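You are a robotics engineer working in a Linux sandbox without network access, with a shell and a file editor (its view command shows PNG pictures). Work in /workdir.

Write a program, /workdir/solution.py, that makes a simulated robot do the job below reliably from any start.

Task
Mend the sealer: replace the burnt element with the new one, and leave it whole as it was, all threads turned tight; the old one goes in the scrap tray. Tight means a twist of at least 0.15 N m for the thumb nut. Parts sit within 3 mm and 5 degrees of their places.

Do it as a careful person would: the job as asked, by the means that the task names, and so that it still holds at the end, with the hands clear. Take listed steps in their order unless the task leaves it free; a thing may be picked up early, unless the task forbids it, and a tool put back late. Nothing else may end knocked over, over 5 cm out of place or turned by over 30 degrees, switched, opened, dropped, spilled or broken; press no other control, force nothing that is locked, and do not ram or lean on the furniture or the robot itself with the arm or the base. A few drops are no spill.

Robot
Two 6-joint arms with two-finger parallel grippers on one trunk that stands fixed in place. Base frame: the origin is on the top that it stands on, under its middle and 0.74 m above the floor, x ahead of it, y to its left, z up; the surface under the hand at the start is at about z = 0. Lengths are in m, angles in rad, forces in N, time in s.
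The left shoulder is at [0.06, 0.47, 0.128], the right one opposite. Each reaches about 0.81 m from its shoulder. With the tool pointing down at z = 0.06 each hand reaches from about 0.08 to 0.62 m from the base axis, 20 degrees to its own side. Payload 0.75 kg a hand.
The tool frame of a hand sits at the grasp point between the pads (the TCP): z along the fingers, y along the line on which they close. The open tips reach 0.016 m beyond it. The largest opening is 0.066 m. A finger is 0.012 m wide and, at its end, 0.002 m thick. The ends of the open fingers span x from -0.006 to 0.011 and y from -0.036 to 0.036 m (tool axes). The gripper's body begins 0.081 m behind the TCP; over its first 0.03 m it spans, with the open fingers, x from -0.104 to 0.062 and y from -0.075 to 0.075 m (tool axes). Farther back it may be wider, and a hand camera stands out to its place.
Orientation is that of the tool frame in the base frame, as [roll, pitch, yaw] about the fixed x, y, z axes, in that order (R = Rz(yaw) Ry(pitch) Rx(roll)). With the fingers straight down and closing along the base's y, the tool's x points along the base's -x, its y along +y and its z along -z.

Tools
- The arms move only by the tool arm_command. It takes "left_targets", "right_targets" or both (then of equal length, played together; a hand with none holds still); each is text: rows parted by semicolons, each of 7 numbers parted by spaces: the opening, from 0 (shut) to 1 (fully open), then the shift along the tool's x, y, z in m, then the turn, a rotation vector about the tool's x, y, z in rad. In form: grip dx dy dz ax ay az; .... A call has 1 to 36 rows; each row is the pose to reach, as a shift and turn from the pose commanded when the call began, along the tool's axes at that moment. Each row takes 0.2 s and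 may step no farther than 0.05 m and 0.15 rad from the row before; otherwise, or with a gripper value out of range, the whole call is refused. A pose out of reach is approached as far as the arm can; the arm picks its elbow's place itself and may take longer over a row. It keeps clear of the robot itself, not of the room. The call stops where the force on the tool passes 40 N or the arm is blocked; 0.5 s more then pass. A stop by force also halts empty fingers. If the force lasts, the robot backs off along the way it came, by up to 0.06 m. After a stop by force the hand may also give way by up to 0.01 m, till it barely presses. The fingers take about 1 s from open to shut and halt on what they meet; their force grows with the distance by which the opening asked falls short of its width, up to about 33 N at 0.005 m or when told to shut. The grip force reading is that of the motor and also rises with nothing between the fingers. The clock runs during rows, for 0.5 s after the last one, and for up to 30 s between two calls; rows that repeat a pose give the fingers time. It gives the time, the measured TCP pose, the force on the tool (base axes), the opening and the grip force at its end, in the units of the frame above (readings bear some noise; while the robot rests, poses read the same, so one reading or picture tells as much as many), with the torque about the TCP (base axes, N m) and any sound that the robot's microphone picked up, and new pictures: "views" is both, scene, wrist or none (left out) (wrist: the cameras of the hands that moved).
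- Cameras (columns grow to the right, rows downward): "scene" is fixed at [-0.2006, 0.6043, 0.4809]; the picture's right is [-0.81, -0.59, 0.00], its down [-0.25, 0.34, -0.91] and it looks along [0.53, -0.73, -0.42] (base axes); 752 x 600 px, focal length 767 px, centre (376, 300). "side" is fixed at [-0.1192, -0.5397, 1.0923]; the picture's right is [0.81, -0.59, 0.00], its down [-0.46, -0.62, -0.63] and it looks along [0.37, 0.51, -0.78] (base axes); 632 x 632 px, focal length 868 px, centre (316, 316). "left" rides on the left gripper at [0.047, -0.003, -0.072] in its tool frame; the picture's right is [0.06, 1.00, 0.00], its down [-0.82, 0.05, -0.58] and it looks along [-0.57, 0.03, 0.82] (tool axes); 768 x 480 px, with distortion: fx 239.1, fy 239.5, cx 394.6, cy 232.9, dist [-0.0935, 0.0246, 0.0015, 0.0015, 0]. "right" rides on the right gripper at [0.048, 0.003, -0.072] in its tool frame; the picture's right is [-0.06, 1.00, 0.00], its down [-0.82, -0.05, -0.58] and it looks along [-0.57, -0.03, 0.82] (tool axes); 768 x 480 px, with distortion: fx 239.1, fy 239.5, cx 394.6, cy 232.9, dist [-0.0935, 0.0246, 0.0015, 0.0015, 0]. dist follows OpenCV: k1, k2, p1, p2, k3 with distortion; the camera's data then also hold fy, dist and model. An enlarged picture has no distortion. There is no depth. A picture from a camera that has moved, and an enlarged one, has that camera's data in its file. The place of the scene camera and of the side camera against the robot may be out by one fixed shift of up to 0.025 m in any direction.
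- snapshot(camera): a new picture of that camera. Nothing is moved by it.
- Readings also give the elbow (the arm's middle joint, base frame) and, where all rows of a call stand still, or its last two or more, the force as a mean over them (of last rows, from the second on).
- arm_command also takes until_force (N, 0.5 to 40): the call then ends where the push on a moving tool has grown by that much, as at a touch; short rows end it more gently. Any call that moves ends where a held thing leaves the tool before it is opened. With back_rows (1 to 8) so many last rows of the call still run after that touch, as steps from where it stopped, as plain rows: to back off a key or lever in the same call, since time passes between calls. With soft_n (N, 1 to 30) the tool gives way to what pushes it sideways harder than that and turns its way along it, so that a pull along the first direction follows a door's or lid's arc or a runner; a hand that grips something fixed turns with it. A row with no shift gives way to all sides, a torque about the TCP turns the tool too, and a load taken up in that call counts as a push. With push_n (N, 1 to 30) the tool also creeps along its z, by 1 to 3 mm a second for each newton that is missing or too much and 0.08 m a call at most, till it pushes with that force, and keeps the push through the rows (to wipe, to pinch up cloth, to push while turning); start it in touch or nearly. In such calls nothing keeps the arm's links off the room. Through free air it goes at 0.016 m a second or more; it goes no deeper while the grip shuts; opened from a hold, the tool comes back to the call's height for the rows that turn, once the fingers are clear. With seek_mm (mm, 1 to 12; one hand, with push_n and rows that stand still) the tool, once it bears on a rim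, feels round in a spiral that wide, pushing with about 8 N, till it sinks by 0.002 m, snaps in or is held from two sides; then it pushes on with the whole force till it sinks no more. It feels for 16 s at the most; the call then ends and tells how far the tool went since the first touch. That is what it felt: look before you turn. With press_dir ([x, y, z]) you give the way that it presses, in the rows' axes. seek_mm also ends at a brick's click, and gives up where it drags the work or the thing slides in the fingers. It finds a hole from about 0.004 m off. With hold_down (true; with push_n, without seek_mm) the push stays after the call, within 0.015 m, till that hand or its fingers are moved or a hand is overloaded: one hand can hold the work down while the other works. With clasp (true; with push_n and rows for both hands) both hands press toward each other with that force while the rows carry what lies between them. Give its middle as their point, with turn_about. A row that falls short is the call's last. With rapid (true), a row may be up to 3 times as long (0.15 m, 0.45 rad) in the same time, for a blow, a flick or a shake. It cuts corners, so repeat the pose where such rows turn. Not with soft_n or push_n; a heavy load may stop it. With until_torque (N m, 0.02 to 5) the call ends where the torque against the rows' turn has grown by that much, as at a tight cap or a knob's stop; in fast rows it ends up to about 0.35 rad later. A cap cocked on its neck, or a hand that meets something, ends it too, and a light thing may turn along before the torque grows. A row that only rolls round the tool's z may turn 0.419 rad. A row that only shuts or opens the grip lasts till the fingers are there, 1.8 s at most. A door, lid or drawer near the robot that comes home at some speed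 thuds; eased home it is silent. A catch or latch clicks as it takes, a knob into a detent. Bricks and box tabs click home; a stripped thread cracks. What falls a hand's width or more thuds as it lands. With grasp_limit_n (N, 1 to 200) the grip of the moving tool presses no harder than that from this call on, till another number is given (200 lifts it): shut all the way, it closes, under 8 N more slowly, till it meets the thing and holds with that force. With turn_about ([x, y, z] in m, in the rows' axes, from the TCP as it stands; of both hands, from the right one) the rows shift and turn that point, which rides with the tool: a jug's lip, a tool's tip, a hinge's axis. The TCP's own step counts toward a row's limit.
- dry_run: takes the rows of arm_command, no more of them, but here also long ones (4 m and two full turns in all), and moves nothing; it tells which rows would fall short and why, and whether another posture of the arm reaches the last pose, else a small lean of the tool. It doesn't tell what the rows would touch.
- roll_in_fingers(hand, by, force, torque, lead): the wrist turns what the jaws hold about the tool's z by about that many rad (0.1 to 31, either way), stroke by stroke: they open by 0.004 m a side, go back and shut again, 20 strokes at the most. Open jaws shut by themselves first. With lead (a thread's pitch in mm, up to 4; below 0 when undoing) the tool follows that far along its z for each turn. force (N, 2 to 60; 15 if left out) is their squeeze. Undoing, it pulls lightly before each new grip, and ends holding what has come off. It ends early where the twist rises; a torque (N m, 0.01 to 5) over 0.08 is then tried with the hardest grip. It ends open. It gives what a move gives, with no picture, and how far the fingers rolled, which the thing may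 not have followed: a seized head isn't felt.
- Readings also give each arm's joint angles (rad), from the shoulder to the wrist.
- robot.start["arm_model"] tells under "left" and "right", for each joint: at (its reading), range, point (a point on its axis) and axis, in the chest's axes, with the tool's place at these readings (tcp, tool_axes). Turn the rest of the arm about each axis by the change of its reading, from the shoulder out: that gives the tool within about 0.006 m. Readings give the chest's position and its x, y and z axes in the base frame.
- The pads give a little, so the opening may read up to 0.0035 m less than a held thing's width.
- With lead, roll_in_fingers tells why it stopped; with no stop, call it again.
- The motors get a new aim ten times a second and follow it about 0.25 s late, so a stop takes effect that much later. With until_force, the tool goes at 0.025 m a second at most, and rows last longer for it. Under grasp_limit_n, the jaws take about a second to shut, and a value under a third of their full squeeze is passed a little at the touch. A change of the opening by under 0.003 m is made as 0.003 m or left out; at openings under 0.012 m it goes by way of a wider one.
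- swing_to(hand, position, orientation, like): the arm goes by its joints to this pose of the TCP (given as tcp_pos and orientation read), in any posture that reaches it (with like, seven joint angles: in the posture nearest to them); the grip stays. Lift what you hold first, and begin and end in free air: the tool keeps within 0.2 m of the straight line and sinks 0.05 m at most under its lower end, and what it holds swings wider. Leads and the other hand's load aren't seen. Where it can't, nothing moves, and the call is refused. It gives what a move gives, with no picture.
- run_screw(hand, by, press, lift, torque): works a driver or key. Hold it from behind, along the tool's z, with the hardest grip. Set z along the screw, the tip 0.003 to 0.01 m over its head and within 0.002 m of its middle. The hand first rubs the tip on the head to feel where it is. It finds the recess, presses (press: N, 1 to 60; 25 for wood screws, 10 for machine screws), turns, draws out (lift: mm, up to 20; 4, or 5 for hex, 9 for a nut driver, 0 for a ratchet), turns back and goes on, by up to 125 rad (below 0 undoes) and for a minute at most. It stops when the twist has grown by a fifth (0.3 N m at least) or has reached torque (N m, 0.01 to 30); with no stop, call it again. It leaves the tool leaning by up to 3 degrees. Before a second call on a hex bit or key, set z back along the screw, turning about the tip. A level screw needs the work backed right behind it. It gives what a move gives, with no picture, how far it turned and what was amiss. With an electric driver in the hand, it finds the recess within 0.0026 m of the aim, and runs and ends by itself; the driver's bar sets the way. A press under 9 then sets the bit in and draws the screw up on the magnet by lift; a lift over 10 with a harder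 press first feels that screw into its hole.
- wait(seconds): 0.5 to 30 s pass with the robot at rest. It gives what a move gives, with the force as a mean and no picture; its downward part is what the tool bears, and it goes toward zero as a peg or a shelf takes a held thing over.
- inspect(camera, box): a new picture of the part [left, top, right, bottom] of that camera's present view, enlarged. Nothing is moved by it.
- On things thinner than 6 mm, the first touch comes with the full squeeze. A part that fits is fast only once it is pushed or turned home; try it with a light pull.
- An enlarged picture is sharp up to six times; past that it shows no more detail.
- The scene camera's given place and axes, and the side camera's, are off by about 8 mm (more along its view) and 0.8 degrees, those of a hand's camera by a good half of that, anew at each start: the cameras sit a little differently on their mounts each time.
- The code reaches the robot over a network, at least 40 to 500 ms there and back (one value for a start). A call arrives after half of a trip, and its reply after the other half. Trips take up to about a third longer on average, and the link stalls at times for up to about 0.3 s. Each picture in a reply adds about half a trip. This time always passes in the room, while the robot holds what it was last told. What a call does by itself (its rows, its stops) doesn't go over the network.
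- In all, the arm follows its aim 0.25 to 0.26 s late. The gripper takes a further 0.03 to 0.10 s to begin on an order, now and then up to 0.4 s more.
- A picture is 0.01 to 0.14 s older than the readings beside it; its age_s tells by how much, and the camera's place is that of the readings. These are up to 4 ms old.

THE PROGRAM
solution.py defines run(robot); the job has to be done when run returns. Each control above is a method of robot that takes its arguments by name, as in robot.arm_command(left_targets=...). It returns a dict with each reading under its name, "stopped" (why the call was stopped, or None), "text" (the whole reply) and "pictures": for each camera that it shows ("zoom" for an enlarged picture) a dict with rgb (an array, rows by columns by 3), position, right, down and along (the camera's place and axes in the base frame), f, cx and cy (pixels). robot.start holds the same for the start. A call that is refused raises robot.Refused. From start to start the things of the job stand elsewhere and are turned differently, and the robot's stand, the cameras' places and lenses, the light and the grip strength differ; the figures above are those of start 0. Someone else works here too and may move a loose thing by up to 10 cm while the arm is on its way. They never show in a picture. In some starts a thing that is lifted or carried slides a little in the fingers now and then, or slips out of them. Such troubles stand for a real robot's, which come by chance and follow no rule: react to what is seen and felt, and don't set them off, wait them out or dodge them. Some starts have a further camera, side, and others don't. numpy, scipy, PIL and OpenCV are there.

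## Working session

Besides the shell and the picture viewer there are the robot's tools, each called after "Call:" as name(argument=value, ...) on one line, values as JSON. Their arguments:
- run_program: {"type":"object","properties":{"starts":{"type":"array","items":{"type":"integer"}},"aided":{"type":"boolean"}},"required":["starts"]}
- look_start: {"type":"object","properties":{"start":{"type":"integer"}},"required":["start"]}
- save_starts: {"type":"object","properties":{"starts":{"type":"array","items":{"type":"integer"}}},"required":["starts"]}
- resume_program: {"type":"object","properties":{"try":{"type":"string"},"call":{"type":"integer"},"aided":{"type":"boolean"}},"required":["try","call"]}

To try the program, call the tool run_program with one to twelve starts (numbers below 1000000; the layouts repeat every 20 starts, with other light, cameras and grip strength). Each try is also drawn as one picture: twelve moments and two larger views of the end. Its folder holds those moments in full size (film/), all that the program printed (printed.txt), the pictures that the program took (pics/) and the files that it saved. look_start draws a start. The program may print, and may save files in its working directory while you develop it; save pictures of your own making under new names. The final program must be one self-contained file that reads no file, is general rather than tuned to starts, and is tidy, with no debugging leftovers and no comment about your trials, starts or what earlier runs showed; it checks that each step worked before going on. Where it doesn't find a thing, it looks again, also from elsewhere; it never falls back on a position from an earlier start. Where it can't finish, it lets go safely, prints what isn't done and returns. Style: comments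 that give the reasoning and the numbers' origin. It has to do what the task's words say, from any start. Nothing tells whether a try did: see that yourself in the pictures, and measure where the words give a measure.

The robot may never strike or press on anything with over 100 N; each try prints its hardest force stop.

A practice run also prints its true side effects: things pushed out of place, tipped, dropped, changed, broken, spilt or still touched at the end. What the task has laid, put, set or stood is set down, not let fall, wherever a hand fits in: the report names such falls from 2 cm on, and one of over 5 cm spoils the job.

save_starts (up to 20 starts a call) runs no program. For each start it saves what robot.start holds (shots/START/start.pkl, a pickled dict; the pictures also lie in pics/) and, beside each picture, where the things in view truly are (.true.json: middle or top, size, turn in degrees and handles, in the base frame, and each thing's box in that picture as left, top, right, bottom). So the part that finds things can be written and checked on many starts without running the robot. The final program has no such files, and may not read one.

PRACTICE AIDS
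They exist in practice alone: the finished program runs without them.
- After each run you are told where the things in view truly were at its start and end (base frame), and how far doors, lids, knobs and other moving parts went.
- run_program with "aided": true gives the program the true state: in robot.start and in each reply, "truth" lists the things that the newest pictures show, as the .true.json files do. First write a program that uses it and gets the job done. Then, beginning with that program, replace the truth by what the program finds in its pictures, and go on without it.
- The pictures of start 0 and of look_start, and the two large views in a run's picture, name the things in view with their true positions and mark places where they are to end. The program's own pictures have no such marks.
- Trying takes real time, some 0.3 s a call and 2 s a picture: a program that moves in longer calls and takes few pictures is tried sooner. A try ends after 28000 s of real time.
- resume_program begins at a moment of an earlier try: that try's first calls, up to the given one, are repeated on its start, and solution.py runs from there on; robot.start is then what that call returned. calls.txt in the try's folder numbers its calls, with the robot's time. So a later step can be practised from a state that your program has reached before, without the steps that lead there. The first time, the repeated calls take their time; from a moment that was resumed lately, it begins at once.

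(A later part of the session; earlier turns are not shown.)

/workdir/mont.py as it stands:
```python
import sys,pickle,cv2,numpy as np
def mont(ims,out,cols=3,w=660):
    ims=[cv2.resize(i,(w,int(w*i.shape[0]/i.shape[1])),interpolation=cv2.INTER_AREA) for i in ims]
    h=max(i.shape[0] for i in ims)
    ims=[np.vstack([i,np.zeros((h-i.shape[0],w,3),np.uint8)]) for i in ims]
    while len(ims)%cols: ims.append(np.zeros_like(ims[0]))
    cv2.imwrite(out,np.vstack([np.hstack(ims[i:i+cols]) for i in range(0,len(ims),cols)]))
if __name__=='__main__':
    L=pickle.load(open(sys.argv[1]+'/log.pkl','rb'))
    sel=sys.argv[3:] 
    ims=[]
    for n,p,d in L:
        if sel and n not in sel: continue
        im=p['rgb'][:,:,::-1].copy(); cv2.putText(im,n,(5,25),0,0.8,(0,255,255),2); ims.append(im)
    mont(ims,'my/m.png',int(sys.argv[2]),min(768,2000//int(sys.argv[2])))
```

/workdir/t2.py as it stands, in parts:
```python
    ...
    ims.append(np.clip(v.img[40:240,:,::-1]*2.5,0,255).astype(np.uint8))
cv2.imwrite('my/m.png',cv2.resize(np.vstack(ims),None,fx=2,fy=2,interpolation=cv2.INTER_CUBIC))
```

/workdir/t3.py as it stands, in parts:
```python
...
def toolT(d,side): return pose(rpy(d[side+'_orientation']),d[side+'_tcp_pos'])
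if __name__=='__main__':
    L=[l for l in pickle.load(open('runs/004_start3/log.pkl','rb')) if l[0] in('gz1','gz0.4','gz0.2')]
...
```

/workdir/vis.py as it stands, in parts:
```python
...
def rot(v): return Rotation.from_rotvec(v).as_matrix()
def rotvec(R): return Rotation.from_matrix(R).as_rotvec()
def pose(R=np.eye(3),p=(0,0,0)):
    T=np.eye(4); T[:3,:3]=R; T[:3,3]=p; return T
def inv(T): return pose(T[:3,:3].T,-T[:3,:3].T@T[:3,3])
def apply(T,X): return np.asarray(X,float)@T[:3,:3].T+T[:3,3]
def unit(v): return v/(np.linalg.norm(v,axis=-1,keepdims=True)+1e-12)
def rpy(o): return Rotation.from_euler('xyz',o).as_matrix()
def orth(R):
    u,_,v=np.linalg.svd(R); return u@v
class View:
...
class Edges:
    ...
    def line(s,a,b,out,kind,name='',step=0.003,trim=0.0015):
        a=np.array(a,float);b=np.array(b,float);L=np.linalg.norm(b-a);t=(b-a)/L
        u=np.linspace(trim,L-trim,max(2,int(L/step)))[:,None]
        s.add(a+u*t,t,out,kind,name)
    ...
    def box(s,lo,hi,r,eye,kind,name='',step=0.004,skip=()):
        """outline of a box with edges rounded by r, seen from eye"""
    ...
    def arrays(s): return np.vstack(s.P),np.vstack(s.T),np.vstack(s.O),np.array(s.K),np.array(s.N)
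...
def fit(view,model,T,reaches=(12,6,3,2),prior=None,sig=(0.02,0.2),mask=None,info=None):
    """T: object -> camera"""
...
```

```bash
cd /workdir; cat > kin.py <<'EOF'
JOINTS=[0,1,3,4,5,6]
class Chain:
    def __init__(s,start,side):
        m=start['arm_model'][side]; c=np.array(start['chest position'])
        s.q0=np.array(m['at'])[JOINTS]; s.pt=np.array(m['point'])[JOINTS]+c; s.ax=unit(np.array(m['axis'])[JOINTS]); s.range=np.array(m['range'])[JOINTS]
        s.T0=pose(orth(np.array(m['tool_axes']).T),np.array(m['tcp'])+c)
    def fk(s,q,full=False):
        T=np.eye(4); P=[];A=[]
        for pt,ax,R in zip(s.pt,s.ax,rot(s.ax*(q-s.q0)[:,None])):
            P.append(apply(T,pt));A.append(T[:3,:3]@ax); T=T@pose(R,pt-R@pt)
        T=T@s.T0
        if not full: return T
        P=np.array(P);A=np.array(A)
        return T,np.r_[np.cross(A,T[:3,3]-P).T,A.T],P
    def ik(s,G,q):
        q=q.copy()
        for _ in range(40):
            T,J,_p=s.fk(q,True); e=twist(T,G)
            if abs(e).max()<1e-6: return q
            d=np.linalg.solve(J.T@J+1e-6*np.eye(6),J.T@e); q=q+d*min(1,0.4/abs(d).max())
        return None
def twist(A,B): return np.r_[B[:3,3]-A[:3,3],rotvec(B[:3,:3]@A[:3,:3].T)]
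EOF
cat > base.py <<'EOF'
import pickle
LOG=[]
def keep(name,pic,d,**kw): LOG.append((name,pic,dict({k:v for k,v in d.items() if k!='pictures'},**kw)))
def dump(): pickle.dump(LOG,open('log.pkl','wb'))
def down(p,yaw=0,tilt=0): return pose(rot([0,0,np.radians(yaw)])@np.diag([-1.,1,-1])@rot([0,np.radians(tilt),0]),p)
class Arm:
    def __init__(s,robot,side):
        s.r=robot; s.side=side; s.ch=Chain(robot.start,side); s.read(robot.start); s.C=s.T.copy(); s.g=1.0
    def read(s,d):
        s.last=d; s.T=pose(rpy(d[s.side+'_orientation']),d[s.side+'_tcp_pos']); s.gap=d[s.side+'_finger_gap']; s.F=np.array(d[s.side+'_wrist_force']); s.q=np.array(d[s.side+'_joint angles'])[JOINTS]; s.M=np.array(d[s.side+'_ft_torque'])
    def send(s,poses,g=None,**kw):
        g=s.g if g is None else g
        rows=[]
        for T in poses:
            D=inv(s.C)@T; rows.append([g,*D[:3,3],*rotvec(D[:3,:3])])
        d=s.r.arm_command(**{s.side+'_targets':'; '.join(' '.join('%.5f'%x for x in r) for r in rows)},**kw)
        s.read(d); s.g=g; s.C=poses[-1].copy()
        if d['stopped']: print('STOP',d['stopped']); s.C=s.T.copy()
        return d
    def go(s,G=None,g=None,step=0.03,rstep=0.12,hold=1,**kw):
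        G=s.C if G is None else G
        e=twist(s.C,G); n=max(1,int(np.ceil(max(np.linalg.norm(e[:3])/step,np.linalg.norm(e[3:])/rstep))))
        return s.send([pose(rot(e[3:]*u)@s.C[:3,:3],s.C[:3,3]+e[:3]*u) for u in np.minimum(1,np.arange(1,n+1+hold)/n)],g,**kw)
EOF
cat vis.py kin.py base.py > solution.py; cat >> solution.py <<'EOF'
def run(robot):
    th={t['name']:t for t in robot.start['truth']}
    c=np.array(th['element cover']['centre'])
    R=Arm(robot,'right'); L=Arm(robot,'left')
    L.go(down([0.2,0.25,0.25]))
    G=down(c+[-0.015,0.0,0.07]); R.go(G)
    qc=R.ch.ik(G,R.q)
    for j in range(6):
        for k,a in enumerate([0.05,0.04,0.03,0.02,0.01,0,-0.01,-0.05,-0.04,-0.03,-0.02,-0.01,0,0.01,0]):
            q=qc.copy(); q[j]+=a*(0.6 if j<2 else 1)
            pic=k in (0,2,4,5,7,9,11,12)
            d=R.go(R.ch.fk(q),views='wrist' if pic else 'none')
            keep('j%d'%j,d['pictures']['right'] if pic else None,d,qc=q)
    for A in (1,1,1.5,1.5):
        R.go(pose(p=np.random.uniform(-.02,.02,3)+[0,0,.02])@G); R.go(G)
        amp=A*np.array([.008,.012,.025,.008,.012,.006])
        d=R.send([R.ch.fk(qc+amp*(1-(i//2)/17)*(-1)**(i//2)) for i in range(36)],views='wrist')
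        keep('ring',d['pictures']['right'],d,qc=qc)
    dump()
EOF
```

```text
(no output)
```

Call:
run_program(starts=[3,6], aided=true)

```text
start 3: the program ran to its end; ended at 142 s after 104 calls; force stops 0; side effects: none; picture: runs/005_start3/film.png
truly, at the start (base frame, m): new element middle [0.408, -0.015, 0.021], turned -95.0 degrees; element cover middle [0.278, -0.065, 0.067], turned -90.0 degrees; thumb nut middle [0.263, 0.005, 0.07], turned -90.0 degrees; thumb nut middle [0.263, -0.135, 0.07], turned -90.0 degrees; burnt element middle [0.297, -0.065, 0.069], turned -90.0 degrees; scrap top [0.327, 0.175, 0.004], turned -90.0 degrees; spare sealer arm middle [0.297, -0.35, 0.25], turned to 125.0 degrees (shut 0.0, open 125.0); spare sealer middle [0.291, -0.09, 0.056], turned -90.0 degrees; scrap tray middle [0.327, 0.175, 0.013], turned -90.0 degrees; element rest middle [0.408, -0.015, 0.008], turned -95.0 degrees; leaflet middle [0.587, -0.172, 0.133], turned -89.0 degrees; bottle cap middle [0.237, 0.405, 0.011], turned 90.0 degrees; refill bottle middle [0.327, 0.465, 0.07], turned -168.0 degrees
truly, at the end (base frame, m): new element middle [0.408, -0.015, 0.021], turned -95.0 degrees; element cover middle [0.278, -0.065, 0.067], turned -90.0 degrees; thumb nut middle [0.263, 0.005, 0.07], turned -90.0 degrees; thumb nut middle [0.263, -0.135, 0.07], turned -90.0 degrees; burnt element middle [0.297, -0.065, 0.069], turned -90.0 degrees; scrap top [0.327, 0.175, 0.004], turned -90.0 degrees; spare sealer middle [0.291, -0.09, 0.056], turned -90.0 degrees; element rest middle [0.408, -0.015, 0.008], turned -95.0 degrees; scrap tray middle [0.327, 0.175, 0.013], turned -90.0 degrees; bottle cap middle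 [0.237, 0.405, 0.011], turned 90.0 degrees; spare sealer arm middle [0.297, -0.35, 0.25], turned to 125.0 degrees (shut 0.0, open 125.0); refill bottle middle [0.327, 0.465, 0.07], turned -168.0 degrees; bottle cap middle [0.237, 0.465, 0.011], turned 90.0 degrees; leaflet middle [0.587, -0.172, 0.133], turned -89.0 degrees; refill bottle middle [0.412, 0.465, 0.07], turned -121.0 degrees; bottle cap middle [0.237, 0.525, 0.011], turned 90.0 degrees
truly, parts that move: spare sealer arm turns from 0 (shut) to 125 (open) degrees: 125 at the start, 125 to 125 on the way, 125 at the end

start 6: the program ran to its end; ended at 136 s after 104 calls; force stops 0; side effects: none; picture: runs/005_start6/film.png
truly, at the start (base frame, m): new element middle [0.412, -0.147, 0.021], turned -112.0 degrees; element cover middle [0.278, -0.065, 0.067], turned -90.0 degrees; thumb nut middle [0.263, 0.005, 0.07], turned -90.0 degrees; thumb nut middle [0.263, -0.135, 0.07], turned -90.0 degrees; burnt element middle [0.297, -0.065, 0.069], turned -90.0 degrees; scrap top [0.327, 0.175, 0.004], turned -90.0 degrees; spare sealer arm middle [0.297, -0.35, 0.25], turned to 125.0 degrees (shut 0.0, open 125.0); scrap tray middle [0.327, 0.175, 0.013], turned -90.0 degrees; spare sealer middle [0.291, -0.09, 0.056], turned -90.0 degrees; element rest middle [0.412, -0.147, 0.008], turned -112.0 degrees; bottle cap middle [0.237, 0.405, 0.011], turned 90.0 degrees; leaflet middle [0.642, -0.184, 0.133], turned -87.0 degrees; refill bottle middle [0.327, 0.465, 0.07], turned -168.0 degrees; refill bottle middle [0.412, 0.465, 0.07], turned -121.0 degrees; bottle cap middle [0.237, 0.465, 0.011], turned 90.0 degrees
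truly, at the end (base frame, m): new element middle [0.412, -0.147, 0.021], turned -112.0 degrees; element cover middle [0.278, -0.065, 0.067], turned -90.0 degrees; thumb nut middle [0.263, 0.005, 0.07], turned -90.0 degrees; thumb nut middle [0.263, -0.135, 0.07], turned -90.0 degrees; burnt element middle [0.297, -0.065, 0.069], turned -90.0 degrees; scrap top [0.327, 0.175, 0.004], turned -90.0 degrees; spare sealer middle [0.291, -0.09, 0.056], turned -90.0 degrees; element rest middle [0.412, -0.147, 0.008], turned -112.0 degrees; scrap tray middle [0.327, 0.175, 0.013], turned -90.0 degrees; bottle cap middle [0.237, 0.405, 0.011], turned 90.0 degrees; spare sealer arm middle [0.297, -0.35, 0.25], turned to 125.0 degrees (shut 0.0, open 125.0); refill bottle middle [0.327, 0.465, 0.07], turned -168.0 degrees; bottle cap middle [0.237, 0.465, 0.011], turned 90.0 degrees; refill bottle middle [0.412, 0.465, 0.07], turned -121.0 degrees; bottle cap middle [0.237, 0.525, 0.011], turned 90.0 degrees; refill bottle middle [0.327, 0.55, 0.07], turned 98.0 degrees
truly, parts that move: spare sealer arm turns from 0 (shut) to 125 (open) degrees: 125 at the start, 125 to 125 on the way, 125 at the end
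```

```bash
cd /workdir; cat > t5.py <<'EOF'
from t1 import *
from t3 import toolT
exec(open('kin.py').read())
st=int(sys.argv[2]); ch=Chain(pickle.load(open(f'shots/{st}/start.pkl','rb')),'right')
L=pickle.load(open(sys.argv[1]+'/log.pkl','rb')); S=pose(p=[.297,-.065,0]); ref=None; last=''; corr=np.eye(4)
for n,p,d in L:
    q=np.array(d['right_joint angles'])[JOINTS]; Tm=toolT(d,'right'); qm=ch.ik(Tm,q)
    if p is None: continue
    v=View(p); mask=cv2.dilate((v.img.max(-1)<45).astype(np.uint8),np.ones((7,7)))>0; info={}
    T=fit(v,sealer,corr@inv(v.read)@S,(24,24,16,12,8,6,4,3,2,2) if ref is None else (8,5,3,2,2),mask=mask,info=info); corr=T@inv(inv(v.read)@S)
    tt=S@inv(T)@inv(v.read)@Tm; qt=ch.ik(tt,q)
    if ref is None: ref=qt-qm; print('ref',ref*1e3)
    if n!=last: print(n,end=': '); last=n; q0=d['qc']
    if n=='ring': print('\n',((qm-d['qc'])*1e3).round(1),((qt-qm-ref)*1e3).round(1),(tt[:3,3]*1e3).round(1),d['right_wrist_force'],end=''); continue
    j=int(n[1]); print('[c%.0f e%.1f t%.1f]'%((d['qc'][j]-q0[j])*1e3,(qm-d['qc'])[j]*1e3,(qt-qm-ref)[j]*1e3),end=' ')
print()
EOF
python3 t5.py runs/005_start3 3 | sed 's/ j/\nj/g'; python3 t5.py runs/005_start6 6| sed 's/ j/\nj/g'
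```

```text
ref [ -1.4636  -1.6434  28.7992 -14.1548   4.8017 -10.6519]
j0: [c0 e-4.2 t0.0] [c-12 e1.6 t0.0] [c-24 e4.0 t1.0] [c-30 e3.0 t0.9] [c-60 e3.7 t2.0] [c-48 e-0.8 t1.5] [c-36 e-4.0 t0.9] [c-30 e1.6 t0.1]
j1: [c0 e-5.3 t-0.6] [c-12 e7.4 t0.2] [c-24 e19.5 t0.2] [c-30 e24.9 t-0.2] [c-60 e26.5 t-0.2] [c-48 e14.2 t-0.4] [c-36 e2.0 t-0.3] [c-30 e-3.7 t-0.4]
j2: [c0 e-3.5 t-2.8] [c-20 e10.0 t-0.3] [c-40 e5.5 t0.5] [c-50 e4.5 t-0.2] [c-100 e6.9 t2.0] [c-80 e-7.7 t1.5] [c-60 e-9.7 t1.3] [c-50 e-7.2 t1.7]
j3: [c0 e-10.2 t-0.9] [c-20 e0.3 t-0.1] [c-40 e1.6 t0.0] [c-50 e2.0 t-1.6] [c-100 e-0.3 t-2.0] [c-80 e-10.7 t-1.7] [c-60 e-8.5 t-0.2] [c-50 e-7.5 t-1.5]
j4: [c0 e0.4 t0.5] [c-20 e2.0 t0.4] [c-40 e4.2 t-0.3] [c-50 e1.1 t-0.4] [c-100 e5.3 t-1.3] [c-80 e-6.6 t-1.0] [c-60 e-4.8 t-1.0] [c-50 e-9.3 t-1.0]
j5: [c0 e0.6 t1.4] [c-20 e4.4 t1.5] [c-40 e1.9 t2.6] [c-50 e5.8 t0.9] [c-100 e6.1 t-0.0] [c-80 e-1.9 t0.0] [c-60 e-1.0 t0.7] [c-50 e-2.2 t0.6] ring: 
 [ 3.1 -0.5  0.4 -5.7  6.9  1.5] [ 0.5  0.2 -1.  -0.2  0.5  0.7] [261.4 -75.  129.7] [-5.1, -9.0, -3.0]
 [-0.3 -1.6  2.5 -5.3  0.5 -0.9] [ 1.3 -1.3  1.6 -2.5 -1.7  2.1] [262.9 -75.2 129.5] [-2.9, -5.8, -2.1]
 [ 2.2  6.5  0.6 -6.2  5.1 -0.3] [ 0.1  0.5 -0.8 -0.7  0.3  0.3] [262.2 -75.1 126.4] [1.2, 2.3, 1.1]
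 [ 3.4  6.9  3.  -1.2  1.4 -0. ] [ 0.   0.2 -1.2 -0.1  0.8  0.1] [260.8 -74.2 125.7] [1.4, 3.2, 0.8]
ref [ 12.8237   5.7057  -8.9606   8.7239 -21.349   66.3335]
j0: [c0 e-2.2 t0.0] [c-12 e4.5 t0.3] [c-24 e3.4 t-0.0] [c-30 e5.3 t-0.3] [c-60 e5.2 t-0.3] [c-48 e-4.2 t0.2] [c-36 e-0.8 t-0.5] [c-30 e-0.7 t-0.0]
j1: [c0 e-12.3 t-1.3] [c-12 e1.1 t-1.5] [c-24 e12.7 t-1.3] [c-30 e18.2 t-1.4] [c-60 e31.6 t-1.5] [c-48 e18.2 t-1.6] [c-36 e5.8 t-1.8] [c-30 e-0.3 t-1.5]
j2: [c0 e-7.2 t2.7] [c-20 e4.7 t4.4] [c-40 e7.2 t3.2] [c-50 e8.6 t3.3] [c-100 e3.1 t2.1] [c-80 e-7.6 t1.1] [c-60 e-5.2 t1.5] [c-50 e-3.3 t3.3]
j3: [c0 e-6.1 t0.4] [c-20 e0.3 t1.1] [c-40 e-2.5 t1.3] [c-50 e2.0 t0.8] [c-100 e2.4 t0.2] [c-80 e-7.6 t-0.0] [c-60 e-8.9 t0.8] [c-50 e-11.2 t0.9]
j4: [c0 e-4.4 t-2.9] [c-20 e11.8 t-2.1] [c-40 e5.7 t-2.7] [c-50 e5.7 t-2.7] [c-100 e6.7 t-1.0] [c-80 e-5.0 t-1.7] [c-60 e-3.7 t-1.5] [c-50 e-0.2 t-2.2]
j5: [c0 e-8.5 t-2.3] [c-20 e6.9 t-1.4] [c-40 e10.0 t-0.7] [c-50 e6.3 t-1.6] [c-100 e4.9 t-0.4] [c-80 e-0.9 t-1.0] [c-60 e-0.1 t-1.5] [c-50 e-3.0 t-1.2] ring: 
 [ 1.5 -0.   3.8 -3.5 -1.4  0.5] [-0.6 -2.8  4.8  1.  -3.6 -1.1] [258.6 -56.9 135.9] [1.7, 4.0, 2.8]
 [ 1.8  0.1  7.6 -6.6  0.9  6.6] [-0.5 -2.7  4.7  0.7 -3.7 -1. ] [258.5 -58.4 134.6] [-0.8, 0.0, 0.2]
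 [-1.   8.8  0.1 -4.3  4.2  3.4] [-0.8 -2.1  3.3  0.9 -2.5 -1.3] [260.  -57.5 133. ] [-1.9, -5.3, -4.4]
 [-1.   2.3  8.4 -3.9  1.5  4.3] [-0.6 -2.4  3.3  0.9 -2.  -1.2] [259.1 -58.9 133.7] [-4.5, -8.1, -4.7]
```

```bash
cd /workdir; cat > t6.py <<'EOF'
from t1 import *
from t3 import toolT
exec(open('kin.py').read())
for run,st in (('runs/005_start3',3),('runs/005_start6',6)):
    ch=Chain(pickle.load(open(f'shots/{st}/start.pkl','rb')),'right')
    E=[];Tq=[];Q=[]
    for n,p,d in pickle.load(open(run+'/log.pkl','rb')):
        q=np.array(d['right_joint angles'])[JOINTS]; Tm=toolT(d,'right'); qm=ch.ik(Tm,q); J=ch.fk(qm,True)[1]
        E.append(qm-d['qc']); Tq.append(J.T@np.r_[d['right_wrist_force'],d['right_ft_torque']]); Q.append(qm-q)
    E=np.array(E);Tq=np.array(Tq);Q=np.array(Q)
    for j in range(6):
        a=np.polyfit(Tq[:,j],E[:,j],1); print(j,'mrad/Nm %.1f off %.1f res %.2f'%(a[0]*1e3,a[1]*1e3,(E[:,j]-np.polyval(a,Tq[:,j])).std()*1e3),'tau',Tq[:,j].min().round(2),Tq[:,j].max().round(2),'e',(E[:,j].min()*1e3).round(1),(E[:,j].max()*1e3).round(1),'ik-enc',(Q[:,j].mean()*1e3).round(2),(Q[:,j].std()*1e3).round(2))
    print(np.corrcoef(E.T,Tq.T)[:6,6:].round(2))
EOF
python3 t6.py
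```

```text
0 mrad/Nm 0.8 off 0.8 res 1.78 tau -0.56 0.8 e -4.2 6.8 ik-enc 0.14 0.61
1 mrad/Nm 2.0 off 0.7 res 6.56 tau -1.55 2.01 e -8.9 30.5 ik-enc 0.34 0.7
2 mrad/Nm 1.1 off 0.8 res 3.24 tau -2.91 4.05 e -13.7 11.8 ik-enc 0.04 1.19
3 mrad/Nm 3.0 off -4.4 res 2.43 tau -0.27 0.41 e -10.7 2.0 ik-enc -0.0 0.85
4 mrad/Nm 1.1 off 0.9 res 3.28 tau -2.34 2.28 e -12.1 9.6 ik-enc -0.49 1.11
5 mrad/Nm 36.5 off 1.1 res 2.74 tau -0.07 0.06 e -5.1 8.8 ik-enc 0.07 0.84
[[ 0.12  0.01 -0.01  0.08 -0.05  0.08]
 [ 0.2   0.22 -0.32  0.2  -0.53  0.26]
 [ 0.02  0.5   0.48  0.02  0.45 -0.03]
 [ 0.12  0.09  0.    0.15 -0.   -0.04]
 [ 0.1   0.14  0.24  0.1   0.3  -0.01]
 [-0.01  0.02  0.    0.05 -0.01  0.34]]
0 mrad/Nm 2.8 off 0.6 res 1.49 tau -0.53 0.71 e -4.2 6.9 ik-enc -0.04 0.66
1 mrad/Nm 3.0 off 0.8 res 6.21 tau -2.12 2.12 e -12.3 31.6 ik-enc -0.03 0.49
2 mrad/Nm 1.4 off 0.7 res 3.49 tau -3.12 4.02 e -8.2 10.9 ik-enc -0.07 1.01
3 mrad/Nm 1.7 off -4.3 res 2.03 tau -0.25 0.36 e -11.2 2.4 ik-enc -0.11 0.77
4 mrad/Nm 1.3 off 2.0 res 2.65 tau -2.14 2.01 e -5.0 11.8 ik-enc -0.07 1.07
5 mrad/Nm 27.2 off 2.2 res 2.57 tau -0.05 0.08 e -8.5 11.7 ik-enc 0.1 0.99
[[ 0.42 -0.23 -0.17  0.45 -0.12  0.19]
 [ 0.03  0.39 -0.08  0.03 -0.33 -0.12]
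 [ 0.03  0.63  0.55  0.    0.47  0.03]
 [ 0.04  0.03  0.02  0.11  0.01  0.14]
 [-0.13  0.24  0.32 -0.06  0.39 -0.18]
 [-0.03 -0.09 -0.04  0.01 -0.03  0.25]]
```

```bash
cd /workdir; cat > t6.py <<'EOF'
from t1 import *
from t3 import toolT
exec(open('kin.py').read())
for run,st in (('runs/005_start3',3),):
    ch=Chain(pickle.load(open(f'shots/{st}/start.pkl','rb')),'right')
    E=[];W=[]
    for n,p,d in pickle.load(open(run+'/log.pkl','rb')):
        q=np.array(d['right_joint angles'])[JOINTS]; Tm=toolT(d,'right'); qm=ch.ik(Tm,q); J=ch.fk(qm,True)[1]
        E.append(qm-d['qc']); W.append(np.r_[d['right_wrist_force'],d['right_ft_torque']])
    E=np.array(E)*1e3;W=np.array(W)
    A=np.c_[E,np.ones(len(E))]; c=np.linalg.lstsq(A,W,rcond=None)[0]; print(c.T.round(3)); print((W-A@c).std(0),W.std(0))
    print(np.linalg.inv(J.T).round(1))
    for i in range(15,45): print(E[i].round(0),W[i])
EOF
python3 t6.py
```

```text
[[-0.192  0.126 -0.317 -0.033 -0.304 -0.062 -0.087]
 [-0.267  0.294 -0.586 -0.006 -0.565 -0.124  0.308]
 [-0.153 -0.081 -0.326  0.023 -0.153 -0.015  0.725]
 [ 0.009  0.002 -0.008 -0.011 -0.014 -0.001 -0.049]
 [-0.007 -0.001  0.003  0.008  0.007  0.002  0.039]
 [ 0.001 -0.001 -0.    -0.     0.    -0.003  0.004]]
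[1.5724 2.8798 1.5247 0.165  0.1047 0.0242] [2.2069 4.2609 1.8918 0.1763 0.1109 0.0267]
[[-2.   1.5 -2.4 -0.   0.8 -2. ]
 [ 1.   3.1 -4.7  0.   1.7  1. ]
 [-0.  -0.7 -2.4  0.   3.  -0. ]
 [-0.2 -0.6  0.9  0.4 -1.2 -0.3]
 [-0.4  0.3 -0.5  0.9  0.6 -0.6]
 [ 0.  -0.   0.  -0.  -0.  -1. ]]
[ 4. -5.  1. -6.  2.  8.] [ -6.2  -11.1   -3.4    0.21  -0.11  -0.01]
[ 3.  2. -2. -5.  6.  8.] [-3.3  -6.1  -2.    0.21 -0.13 -0.01]
[ 4.  7. -0. -5. -0.  9.] [ 3.6   6.5   2.3  -0.25  0.03 -0.02]
[ 4. 13. -0. -4.  3.  8.] [-2.1  -1.7  -2.3   0.23 -0.17 -0.01]
[ 4. 20. -1. -4.  3.  6.] [-0.1   1.3  -2.4  -0.03  0.01 -0.06]
[ 3. 25. -3. -4.  6.  5.] [ 2.8   6.   -0.2  -0.17  0.17 -0.01]
[ 1. 30. -3. -1.  5.  3.] [ 1.6   5.   -3.2  -0.13  0.    0.03]
[ 1. 26. -0. -3. -1.  1.] [ 4.1  12.1  -0.3  -0.14  0.15 -0.01]
[ 1. 20. -1. -3. -0.  1.] [ 3.4   6.7  -1.    0.01 -0.07 -0.05]
[ 1. 14. -1. -2.  1.  1.] [ 0.    1.2  -1.5   0.17 -0.18  0.02]
[ 0.  8. -1. -2.  1.  0.] [-0.8  -1.6  -0.9   0.16 -0.02 -0.02]
[ 0.  2. -1. -2.  1.  0.] [-2.5  -4.3  -2.8   0.2  -0.17  0.  ]
[ 1. -4. -2. -3. -0.  1.] [ 0.2   0.6   2.6  -0.23  0.08  0.01]
[ 0. -9. -1. -3. -1.  0.] [-1.8  -4.1   0.7   0.13  0.    0.  ]
[ 1. -2. -2. -4.  1.  1.] [ 0.    1.9   2.2  -0.24  0.1   0.01]
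[ 1. -1. -4. -6. -3.  3.] [ 1.8   4.9   3.5  -0.2   0.17  0.01]
[ 1. -1.  7. -6. -3.  2.] [-2.9  -5.9  -2.7   0.13 -0.1  -0.01]
[ 0. -0. 10. -3. -2. -1.] [-5.5  -7.2  -4.1   0.   -0.04  0.01]
[-0. -1. 12. -2. -2. -1.] [-2.6  -5.6  -2.1  -0.23  0.12  0.  ]
[ 1. -1.  6. -5.  3.  0.] [-3.2  -6.   -2.5  -0.05  0.13  0.  ]
[-0. -1.  4. -4.  5.  0.] [-3.8  -7.7  -2.9   0.06  0.06  0.03]
[ 0.  0.  2. -5.  6.  2.] [-4.1  -8.4  -3.    0.1  -0.04  0.02]
[ 2. -1.  7. -5.  2.  2.] [-3.2  -7.9  -5.2   0.18 -0.1   0.01]
[ 3. -1. -4. -5.  3.  0.] [ 2.6   2.3   1.9  -0.06  0.02  0.04]
[ 3. -0. -8. -7.  4.  2.] [3.   4.7  3.5  0.06 0.01 0.02]
[  3.   0. -14.  -6.   8.   2.] [ 0.8   2.3   1.9   0.23 -0.1   0.02]
[  3.  -1. -10.  -5.   4.   2.] [ 0.4   2.    2.4   0.08  0.   -0.02]
[ 3. -1. -7. -7.  1.  3.] [ 0.2   0.8   0.7   0.25 -0.12 -0.02]
[  3.   0. -10.  -6.   3.   2.] [ 2.6   4.8   3.3   0.08 -0.04 -0.01]
[ 3.  0.  1. -7.  3.  3.] [-2.7  -4.8  -2.2   0.23 -0.13 -0.01]
```

```bash
cd /workdir; cat > mod0.py <<'EOF'
def fingers(gap,step=0.001):
    E=Edges()
    for s in (-1,1):
        M=np.array([1,s,1]); y=gap/2-.0003
        A=np.array([.0087,y,.016]);B=np.array([-.00135,y,.016]);A2=A+[0,.00156,0]
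        E.line(A*M,B*M,[0,-s,.3],dark,'tip',step,0.0007)
        E.line(A2*M,(A2+[.00487,.01143,-.025])*M,[0.3,s,0.3],dark,'outer',step,0.0007)
        E.line(B*M,(B+[-.00888,.00249,-.025])*M,[-.3,-s,0],dark,'inner',step,0.0007)
    return E.arrays()
def sealer(eye,cover=True):
    E=Edges()
    E.box([-.054,-.193,.004],[.042,.143,.058],.005,eye,blueness,'body',skip=['??-'])
    if cover:
        z=.077;w=.012;l=.102
        E.line([w,-l,z],[w,l,z],[1,0,0],warmth,'top+x')
        E.line([-w,l,z],[w,l,z],[0,1,0],warmth,'top+y');E.line([-w,-l,z],[w,-l,z],[0,-1,0],warmth,'top-y')
        z=.0605
        E.line([-.05,-l,z],[-.05,l,z],[-1,0,0],warmth,'fl-x');E.line([-.05,l,z],[-w,l,z],[0,1,0],warmth,'fl+y');E.line([-.05,-l,z],[-w,-l,z],[0,-1,0],warmth,'fl-y')
    return E.arrays()
def dmask(v): return cv2.dilate((v.img.max(-1)<45).astype(np.uint8),np.ones((7,7)))>0
class Hand(Arm):
    def __init__(s,robot,side,S):
        Arm.__init__(s,robot,side); s.S=S; s.delta=np.zeros(6); s.mount=inv(s.T)@View(robot.start['pictures'][side]).read; s.first=True; s.cover=True
    def calibrate(s):
        d=s.r.inspect(camera=s.side,box=[255,160,535,335]); v=View(d['pictures']['zoom']); T0=inv(s.mount); info={}
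        T=fit(v,lambda e:fingers(s.gap),T0,(60,50,36,24,12,8,5,3,2),prior=T0,sig=(.006,.008),info=info); s.mount=inv(T)
        print('mount',((inv(T0)@T)[:3,3]*1e3).round(1),info['share'])
    def qf(s): return s.ch.ik(s.T,s.q)
    def now(s): return s.ch.fk(s.qf()+s.delta)
    def aim(s,G): return s.ch.fk(s.ch.ik(G,s.q)-s.delta)
    def look(s,name='look',d=None):
        d=d or s.r.snapshot(camera=s.side); p=d['pictures'][s.side]; v=View(p); info={}; T0=inv(s.now()@s.mount)@s.S
        T=fit(v,lambda e:sealer(e,s.cover),T0,(24,24,16,12,8,6,4,3,2,2) if s.first else (10,6,4,3,2,2),sig=(.02,.2) if s.first else (.002,.006),mask=dmask(v),info=info); s.first=False
        N=s.S@inv(T)@inv(s.mount); ch=(N[:3,3]-s.now()[:3,3])*1e3; s.delta=s.ch.ik(N,s.q)-s.qf()
        print(name,'share %.2f'%info['share'],'moved',ch.round(1),'tcp',((N[:3,3]-s.S[:3,3])*1e3).round(1),'tilt',np.degrees(N[:2,2]).round(1),'gap',s.gap)
        keep(name,p,s.last,cam=N@s.mount,tool=N,S=s.S)
    def zoom(s,name,box=[330,170,470,258]):
        d=s.r.inspect(camera=s.side,box=box); keep(name,d['pictures']['zoom'],s.last,cam=s.now()@s.mount,tool=s.now(),S=s.S)
    def to(s,G,n=0,**kw):
        s.go(s.aim(G),**kw)
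        for i in range(n):
            e=twist(s.now(),G)
            if np.linalg.norm(e[:3])<.001: break
            s.nudge(e*.8)
    def nudge(s,e,**kw): return s.go(pose(rot(e[3:])@s.C[:3,:3],s.C[:3,3]+e[:3]),**kw)
    def servo(s,G,name,back=.012,n=4,tol=.001):
        up=np.array([0,0,back]); s.go(pose(p=up)@s.aim(G)); 
        C=pose(p=-up)@s.C
        for i in range(n):
            s.go(pose(p=up*1.5)@C,hold=2); d=s.go(C,step=.006,views='wrist'); s.look(name,d); e=twist(s.now(),G)
            if np.linalg.norm(e[:2])<tol and abs(e[2])<2*tol: break
            C=pose(rot(e[3:])@C[:3,:3],C[:3,3]+e[:3])
EOF
cat vis.py kin.py base.py mod0.py > solution.py; cat >> solution.py <<'EOF'
def run(robot):
    th={t['name']:t for t in robot.start['truth']}
    c=np.array(th['element cover']['centre']); S=pose(p=[c[0]+.019,c[1],0]); o=S[:3,3]
    R=Hand(robot,'right',S); L=Hand(robot,'left',S)
    L.go(down([0.2,0.25,0.25]))
    R.go(down(o+[-0.15,0.0,0.18])); R.calibrate()
    R.go(down(o+[-0.03,0.0,0.16])); R.look()
    try:
      for y in (-.07,.07):
        n=o+[-.034,y,0]
        R.to(down(n+[0,0,.13]),g=.62)
        R.servo(down(n+[-.001,0,.102]),'above')
        R.nudge(np.r_[0,0,-.015,0,0,0],step=.005); R.look('at'); R.zoom('atz')
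        R.go(g=0); R.look('shut'); R.zoom('shutz')
        for k in range(6):
            d=robot.roll_in_fingers(hand='right',by=-1.5 if k==0 else -12,lead=-1.0,force=30); R.read(d); R.C=R.T.copy(); print([l for l in d['text'].split('\n') if not l.startswith(('left','chest','right_elbow'))])
            R.look('roll%d'%k); R.zoom('rollz%d'%k)
            if R.gap<.028: break
        R.nudge(np.r_[0,0,.04,0,0,0],g=0,step=.005); R.look('lift'); R.zoom('liftz',[300,120,500,245])
        R.to(down(o+[-.13,y*2,.12])); R.look()
        R.to(down(o+[-.13,y*2,.05]),n=1); R.nudge(np.r_[0,0,-.028,0,0,0],step=.005); R.look('set'); R.go(g=.7); R.nudge(np.r_[0,0,.1,0,0,0])
    finally: dump()
EOF
cat > last.sh <<'EOF'
ls -d runs/* | sort | tail -${1:-1}
EOF
```

```text
(no output)
```

Call:
run_program(starts=[3], aided=true)

```text
start 3: the program ran to its end; ended at 252 s after 75 calls; force stops 0; side effects: none; picture: runs/006_start3/film.png
truly, at the start (base frame, m): new element middle [0.408, -0.015, 0.021], turned -95.0 degrees; element cover middle [0.278, -0.065, 0.067], turned -90.0 degrees; thumb nut middle [0.263, 0.005, 0.07], turned -90.0 degrees; thumb nut middle [0.263, -0.135, 0.07], turned -90.0 degrees; burnt element middle [0.297, -0.065, 0.069], turned -90.0 degrees; scrap top [0.327, 0.175, 0.004], turned -90.0 degrees; spare sealer arm middle [0.297, -0.35, 0.25], turned to 125.0 degrees (shut 0.0, open 125.0); spare sealer middle [0.291, -0.09, 0.056], turned -90.0 degrees; scrap tray middle [0.327, 0.175, 0.013], turned -90.0 degrees; element rest middle [0.408, -0.015, 0.008], turned -95.0 degrees; leaflet middle [0.587, -0.172, 0.133], turned -89.0 degrees; bottle cap middle [0.237, 0.405, 0.011], turned 90.0 degrees; refill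 bottle middle [0.327, 0.465, 0.07], turned -168.0 degrees
truly, at the end (base frame, m): new element middle [0.408, -0.015, 0.021], turned -95.0 degrees; element cover middle [0.278, -0.066, 0.067], turned -91.0 degrees; thumb nut middle [0.263, 0.005, 0.071], turned 175.0 degrees; thumb nut middle [0.263, -0.135, 0.071], turned -81.0 degrees; burnt element middle [0.297, -0.065, 0.069], turned -90.0 degrees; scrap top [0.327, 0.175, 0.004], turned -90.0 degrees; spare sealer middle [0.291, -0.09, 0.056], turned -90.0 degrees; scrap tray middle [0.327, 0.175, 0.013], turned -90.0 degrees; element rest middle [0.408, -0.015, 0.008], turned -95.0 degrees; bottle cap middle [0.237, 0.405, 0.011], turned 90.0 degrees; refill bottle middle [0.327, 0.465, 0.07], turned -168.0 degrees; bottle cap middle [0.237, 0.465, 0.011], turned 90.0 degrees; refill bottle middle [0.412, 0.465, 0.07], turned -121.0 degrees; bottle cap middle [0.237, 0.525, 0.011], turned 90.0 degrees; refill bottle middle [0.327, 0.55, 0.07], turned 98.0 degrees; spare sealer arm middle [0.297, -0.35, 0.25], turned to 125.0 degrees (shut 0.0, open 125.0)
truly, parts that move: spare sealer arm turns from 0 (shut) to 125 (open) degrees: 125 at the start, 125 to 125 on the way, 125 at the end
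tcp [-126.9 -142.1  115.1] tilt [-0.6 -1.1] gap 0.0
set share 0.76 moved [ 1.3 -0.   2.1] tcp [-129.5 -138.4   25.3] tilt [-0.4  0.4] gap 0.0
above share 0.94 moved [-7.4  3.8 -3.1] tcp [-42.9  74.9 102.3] tilt [ 0.6 -0. ] gap 0.0413
above share 0.90 moved [0.  0.2 0.2] tcp [-33.1  69.6 102.2] tilt [ 0.1 -0.3] gap 0.0413
above share 0.87 moved [ 0.2 -0.2 -0.2] tcp [-34.   69.3 100.8] tilt [ 0.  -0.4] gap 0.0413
above share 0.90 moved [-0.1 -0.2  0.2] tcp [-35.4  69.4  96.9] tilt [-0.2 -0.3] gap 0.0413
at share 0.85 moved [ 0.1 -0.  -0.4] tcp [-35.5  69.1  85.4] tilt [-0.2  0. ] gap 0.0413
shut share 0.88 moved [ 0.3  0.4 -0.1] tcp [-35.6  70.2  85. ] tilt [-0.1  0.1] gap 0.0249
['time: 171.4', 'right_tcp_pos: [0.2571, 0.0095, 0.0885]', 'right_orientation: [3.134, 0.026, -1.664]', 'right_wrist_force: [-3.4, -7.2, -1.5]', 'right_mean force: [-3.43, -8.13, -1.96]', 'right_ft_torque: [0.25, -0.1, -0.03]', 'right_finger_gap: 0.0389', 'right_grip_force: 0.0', 'right_joint angles: [1.175, 0.602, 0.0, 1.148, 0.014, 1.37, -0.307]', 'fingers rolled: -1.501', 'strokes: 2']
roll0 share 0.92 moved [-0.9  0.1 -0.6] tcp [-37.3  68.2  84.8] tilt [ 0.4 -0.7] gap 0.0389
['time: 234.3', 'right_tcp_pos: [0.2632, 0.0101, 0.1108]', 'right_orientation: [3.14, 0.0, 0.508]', 'right_wrist_force: [-2.1, -5.7, -3.2]', 'right_ft_torque: [0.27, -0.05, -0.01]', 'right_finger_gap: 0.066', 'right_grip_force: 0.1', 'right_joint angles: [1.171, 0.62, 0.0, 1.042, -0.002, 1.482, -2.478]', 'stopped: the force on the tool changed by as much as was asked; the commanded pose is now the measured one', 'fingers rolled: -3.194', 'strokes: 3']
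roll1 share 0.80 moved [-0.5  1.5  1.1] tcp [-31.6  70.4 108.4] tilt [ 2.3 -2.6] gap 0.066
['time: 237.8', 'right_tcp_pos: [0.2633, 0.0103, 0.1112]', 'right_orientation: [3.14, 0.0, 0.508]', 'right_wrist_force: [-0.3, -0.4, -0.8]', 'right_mean force: [-0.11, -0.02, -0.79]', 'right_ft_torque: [-0.05, -0.02, 0.01]', 'right_finger_gap: 0.0', 'right_grip_force: 24.2', 'right_joint angles: [1.171, 0.62, 0.0, 1.04, -0.002, 1.482, -2.478]', 'fingers rolled: 0.0', 'strokes: 0', 'stopped: the jaws are shut, and hold nothing']
roll2 share 0.83 moved [-0.4 -0.4 -0.6] tcp [-31.9  70.2 108.2] tilt [ 2.8 -2. ] gap 0.0
lift share 0.79 moved [-2.1  0.3  0.8] tcp [-34.   69.3 143.6] tilt [ 2.6 -2.5] gap 0.0
look share 0.95 moved [ 0.6 -0.5 -3.2] tcp [-58.4  87.8 144.4] tilt [ 3.4 -0.6] gap 0.0
set share 0.78 moved [ 4.5 -0.7  0.2] tcp [-56.3  86.   72.9] tilt [3.7 0.7] gap 0.0
```

```bash
cd /workdir; cut -c1-700 $(sh last.sh)/printed.txt | head -34
```

```text
mount [-3.1  3.2 -5.3] 0.9913793103448276
look share 0.96 moved [ 1.9 -5.4 -2. ] tcp [-30.3  -8.7 160.1] tilt [ 0.6 -2.1] gap 0.066
above share 0.90 moved [ 1.4 -1.2  0.1] tcp [-32.4 -69.7 106. ] tilt [0.4 0.5] gap 0.041
above share 0.83 moved [-0.1 -0.   0.2] tcp [-34.1 -70.5 105.2] tilt [0.  0.2] gap 0.041
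above share 0.81 moved [ 0.  -0.1  0.1] tcp [-34.6 -70.3 100.1] tilt [-0.1  0.1] gap 0.041
at share 0.92 moved [ 0.1 -0.1  0. ] tcp [-35.  -69.8  87. ] tilt [-0.2  0.1] gap 0.041
shut share 0.84 moved [-0.1 -0.2  0. ] tcp [-35.1 -69.9  86.1] tilt [-0.1  0.2] gap 0.0249
['time: 28.5', 'right_tcp_pos: [0.2575, -0.1283, 0.0876]', 'right_orientation: [3.133, 0.028, -1.674]', 'right_wrist_force: [-3.8, -3.5, 3.2]', 'right_mean force: [-2.99, -3.86, 3.48]', 'right_ft_torque: [0.14, -0.23, -0.02]', 'right_finger_gap: 0.0386', 'right_grip_force: 0.1', 'right_joint angles: [1.037, 0.195, 0.0, 1.799, 0.023, 1.126, -0.442]', 'fingers rolled: -1.501', 'strokes: 2']
roll0 share 0.93 moved [-0.1 -0.3 -0.1] tcp [-37.3 -70.8  86.1] tilt [-0.6 -0.4] gap 0.0386
['time: 103.6', 'right_tcp_pos: [0.2623, -0.125, 0.0969]', 'right_orientation: [-3.14, -0.014, 0.955]', 'right_wrist_force: [0.4, 0.2, 0.2]', 'right_mean force: [0.07, 0.71, 0.47]', 'right_ft_torque: [-0.08, 0.0, 0.04]', 'right_finger_gap: 0.066', 'right_grip_force: 0.0', 'right_joint angles: [1.04, 0.204, 0.0, 1.752, 0.002, 1.169, -3.058]', 'fingers rolled: -5.428', 'strokes: 4']
roll1 share 0.90 moved [-0.2  1.  -0.5] tcp [-32.5 -66.5  94.9] tilt [ 1.  -1.6] gap 0.066
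['time: 131.5', 'right_tcp_pos: [0.263, -0.1227, 0.0989]', 'right_orientation: [-3.14, 0.014, -2.173]', 'right_wrist_force: [-1.3, -3.1, 0.0]', 'right_mean force: [-1.29, -2.43, -0.16]', 'right_ft_torque: [0.22, -0.03, -0.02]', 'right_finger_gap: 0.0', 'right_grip_force: 22.3', 'right_joint angles: [1.044, 0.209, 0.0, 1.738, -0.003, 1.182, 0.075]', 'fingers rolled: 0.0', 'strokes: 0', 'stopped: the grip shut on nothing']
roll2 share 0.93 moved [-0.3 -0.7 -0.3] tcp [-32.  -64.9  96.6] tilt [ 0.9 -1.3] gap 0.0
lift share 0.92 moved [-0.7  0.6  0. ] tcp [-33.1 -66.1 121.8] tilt [ 0.  -3.1] gap 0.0
look share 0.38 moved [ 2.  -1.7 -0.6] tcp [-126.9 -142.1  115.1] tilt [-0.6 -1.1] gap 0.0
set share 0.76 moved [ 1.3 -0.   2.1] tcp [-129.5 -138.4   25.3] tilt [-0.4  0.4] gap 0.0
above share 0.94 moved [-7.4  3.8 -3.1] tcp [-42.9  74.9 102.3] tilt [ 0.6 -0. ] gap 0.0413
above share 0.90 moved [0.  0.2 0.2] tcp [-33.1  69.6 102.2] tilt [ 0.1 -0.3] gap 0.0413
above share 0.87 moved [ 0.2 -0.2 -0.2] tcp [-34.   69.3 100.8] tilt [ 0.  -0.4] gap 0.0413
above share 0.90 moved [-0.1 -0.2  0.2] tcp [-35.4  69.4  96.9] tilt [-0.2 -0.3] gap 0.0413
at share 0.85 moved [ 0.1 -0.  -0.4] tcp [-35.5  69.1  85.4] tilt [-0.2  0. ] gap 0.0413
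shut share 0.88 moved [ 0.3  0.4 -0.1] tcp [-35.6  70.2  85. ] tilt [-0.1  0.1] gap 0.0249
['time: 171.4', 'right_tcp_pos: [0.2571, 0.0095, 0.0885]', 'right_orientation: [3.134, 0.026, -1.664]', 'right_wrist_force: [-3.4, -7.2, -1.5]', 'right_mean force: [-3.43, -8.13, -1.96]', 'right_ft_torque: [0.25, -0.1, -0.03]', 'right_finger_gap: 0.0389', 'right_grip_force: 0.0', 'right_joint angles: [1.175, 0.602, 0.0, 1.148, 0.014, 1.37, -0.307]', 'fingers rolled: -1.501', 'strokes: 2']
roll0 share 0.92 moved [-0.9  0.1 -0.6] tcp [-37.3  68.2  84.8] tilt [ 0.4 -0.7] gap 0.0389
['time: 234.3', 'right_tcp_pos: [0.2632, 0.0101, 0.1108]', 'right_orientation: [3.14, 0.0, 0.508]', 'right_wrist_force: [-2.1, -5.7, -3.2]', 'right_ft_torque: [0.27, -0.05, -0.01]', 'right_finger_gap: 0.066', 'right_grip_force: 0.1', 'right_joint angles: [1.171, 0.62, 0.0, 1.042, -0.002, 1.482, -2.478]', 'stopped: the force on the tool changed by as much as was asked; the commanded pose is now the measured one', 'fingers rolled: -3.194', 'strokes: 3']
roll1 share 0.80 moved [-0.5  1.5  1.1] tcp [-31.6  70.4 108.4] tilt [ 2.3 -2.6] gap 0.066
['time: 237.8', 'right_tcp_pos: [0.2633, 0.0103, 0.1112]', 'right_orientation: [3.14, 0.0, 0.508]', 'right_wrist_force: [-0.3, -0.4, -0.8]', 'right_mean force: [-0.11, -0.02, -0.79]', 'right_ft_torque: [-0.05, -0.02, 0.01]', 'right_finger_gap: 0.0', 'right_grip_force: 24.2', 'right_joint angles: [1.171, 0.62, 0.0, 1.04, -0.002, 1.482, -2.478]', 'fingers rolled: 0.0', 'strokes: 0', 'stopped: the jaws are shut, and hold nothing']
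roll2 share 0.83 moved [-0.4 -0.4 -0.6] tcp [-31.9  70.2 108.2] tilt [ 2.8 -2. ] gap 0.0
lift share 0.79 moved [-2.1  0.3  0.8] tcp [-34.   69.3 143.6] tilt [ 2.6 -2.5] gap 0.0
look share 0.95 moved [ 0.6 -0.5 -3.2] tcp [-58.4  87.8 144.4] tilt [ 3.4 -0.6] gap 0.0
set share 0.78 moved [ 4.5 -0.7  0.2] tcp [-56.3  86.   72.9] tilt [3.7 0.7] gap 0.0
```

```bash
cd /workdir; cat > mont.py <<'EOF'
import sys,pickle,cv2,numpy as np,glob
def mont(ims,out,cols=3,w=660):
    ims=[cv2.resize(i,(w,int(w*i.shape[0]/i.shape[1])),interpolation=cv2.INTER_AREA) for i in ims]
    h=max(i.shape[0] for i in ims)
    ims=[np.vstack([i,np.zeros((h-i.shape[0],w,3),np.uint8)]) for i in ims]
    while len(ims)%cols: ims.append(np.zeros_like(ims[0]))
    cv2.imwrite(out,np.vstack([np.hstack(ims[i:i+cols]) for i in range(0,len(ims),cols)]))
if __name__=='__main__':
    run=sorted(glob.glob('runs/*'))[-1] if sys.argv[1]=='-' else sys.argv[1]
    L=pickle.load(open(run+'/log.pkl','rb'))
    sel=sys.argv[3:] 
    ims=[]
    for i,(n,p,d) in enumerate(L):
        if p is None or sel and n not in sel and str(i) not in sel: continue
        im=p['rgb'][:,:,::-1].copy(); cv2.putText(im,'%d %s'%(i,n),(5,25),0,0.8,(0,255,255),2); ims.append(im)
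    mont(ims,'my/m.png',int(sys.argv[2]),min(768,1600//int(sys.argv[2])))
EOF
python3 mont.py - 3 shutz rollz0 rollz1
```

```text
(no output)
```

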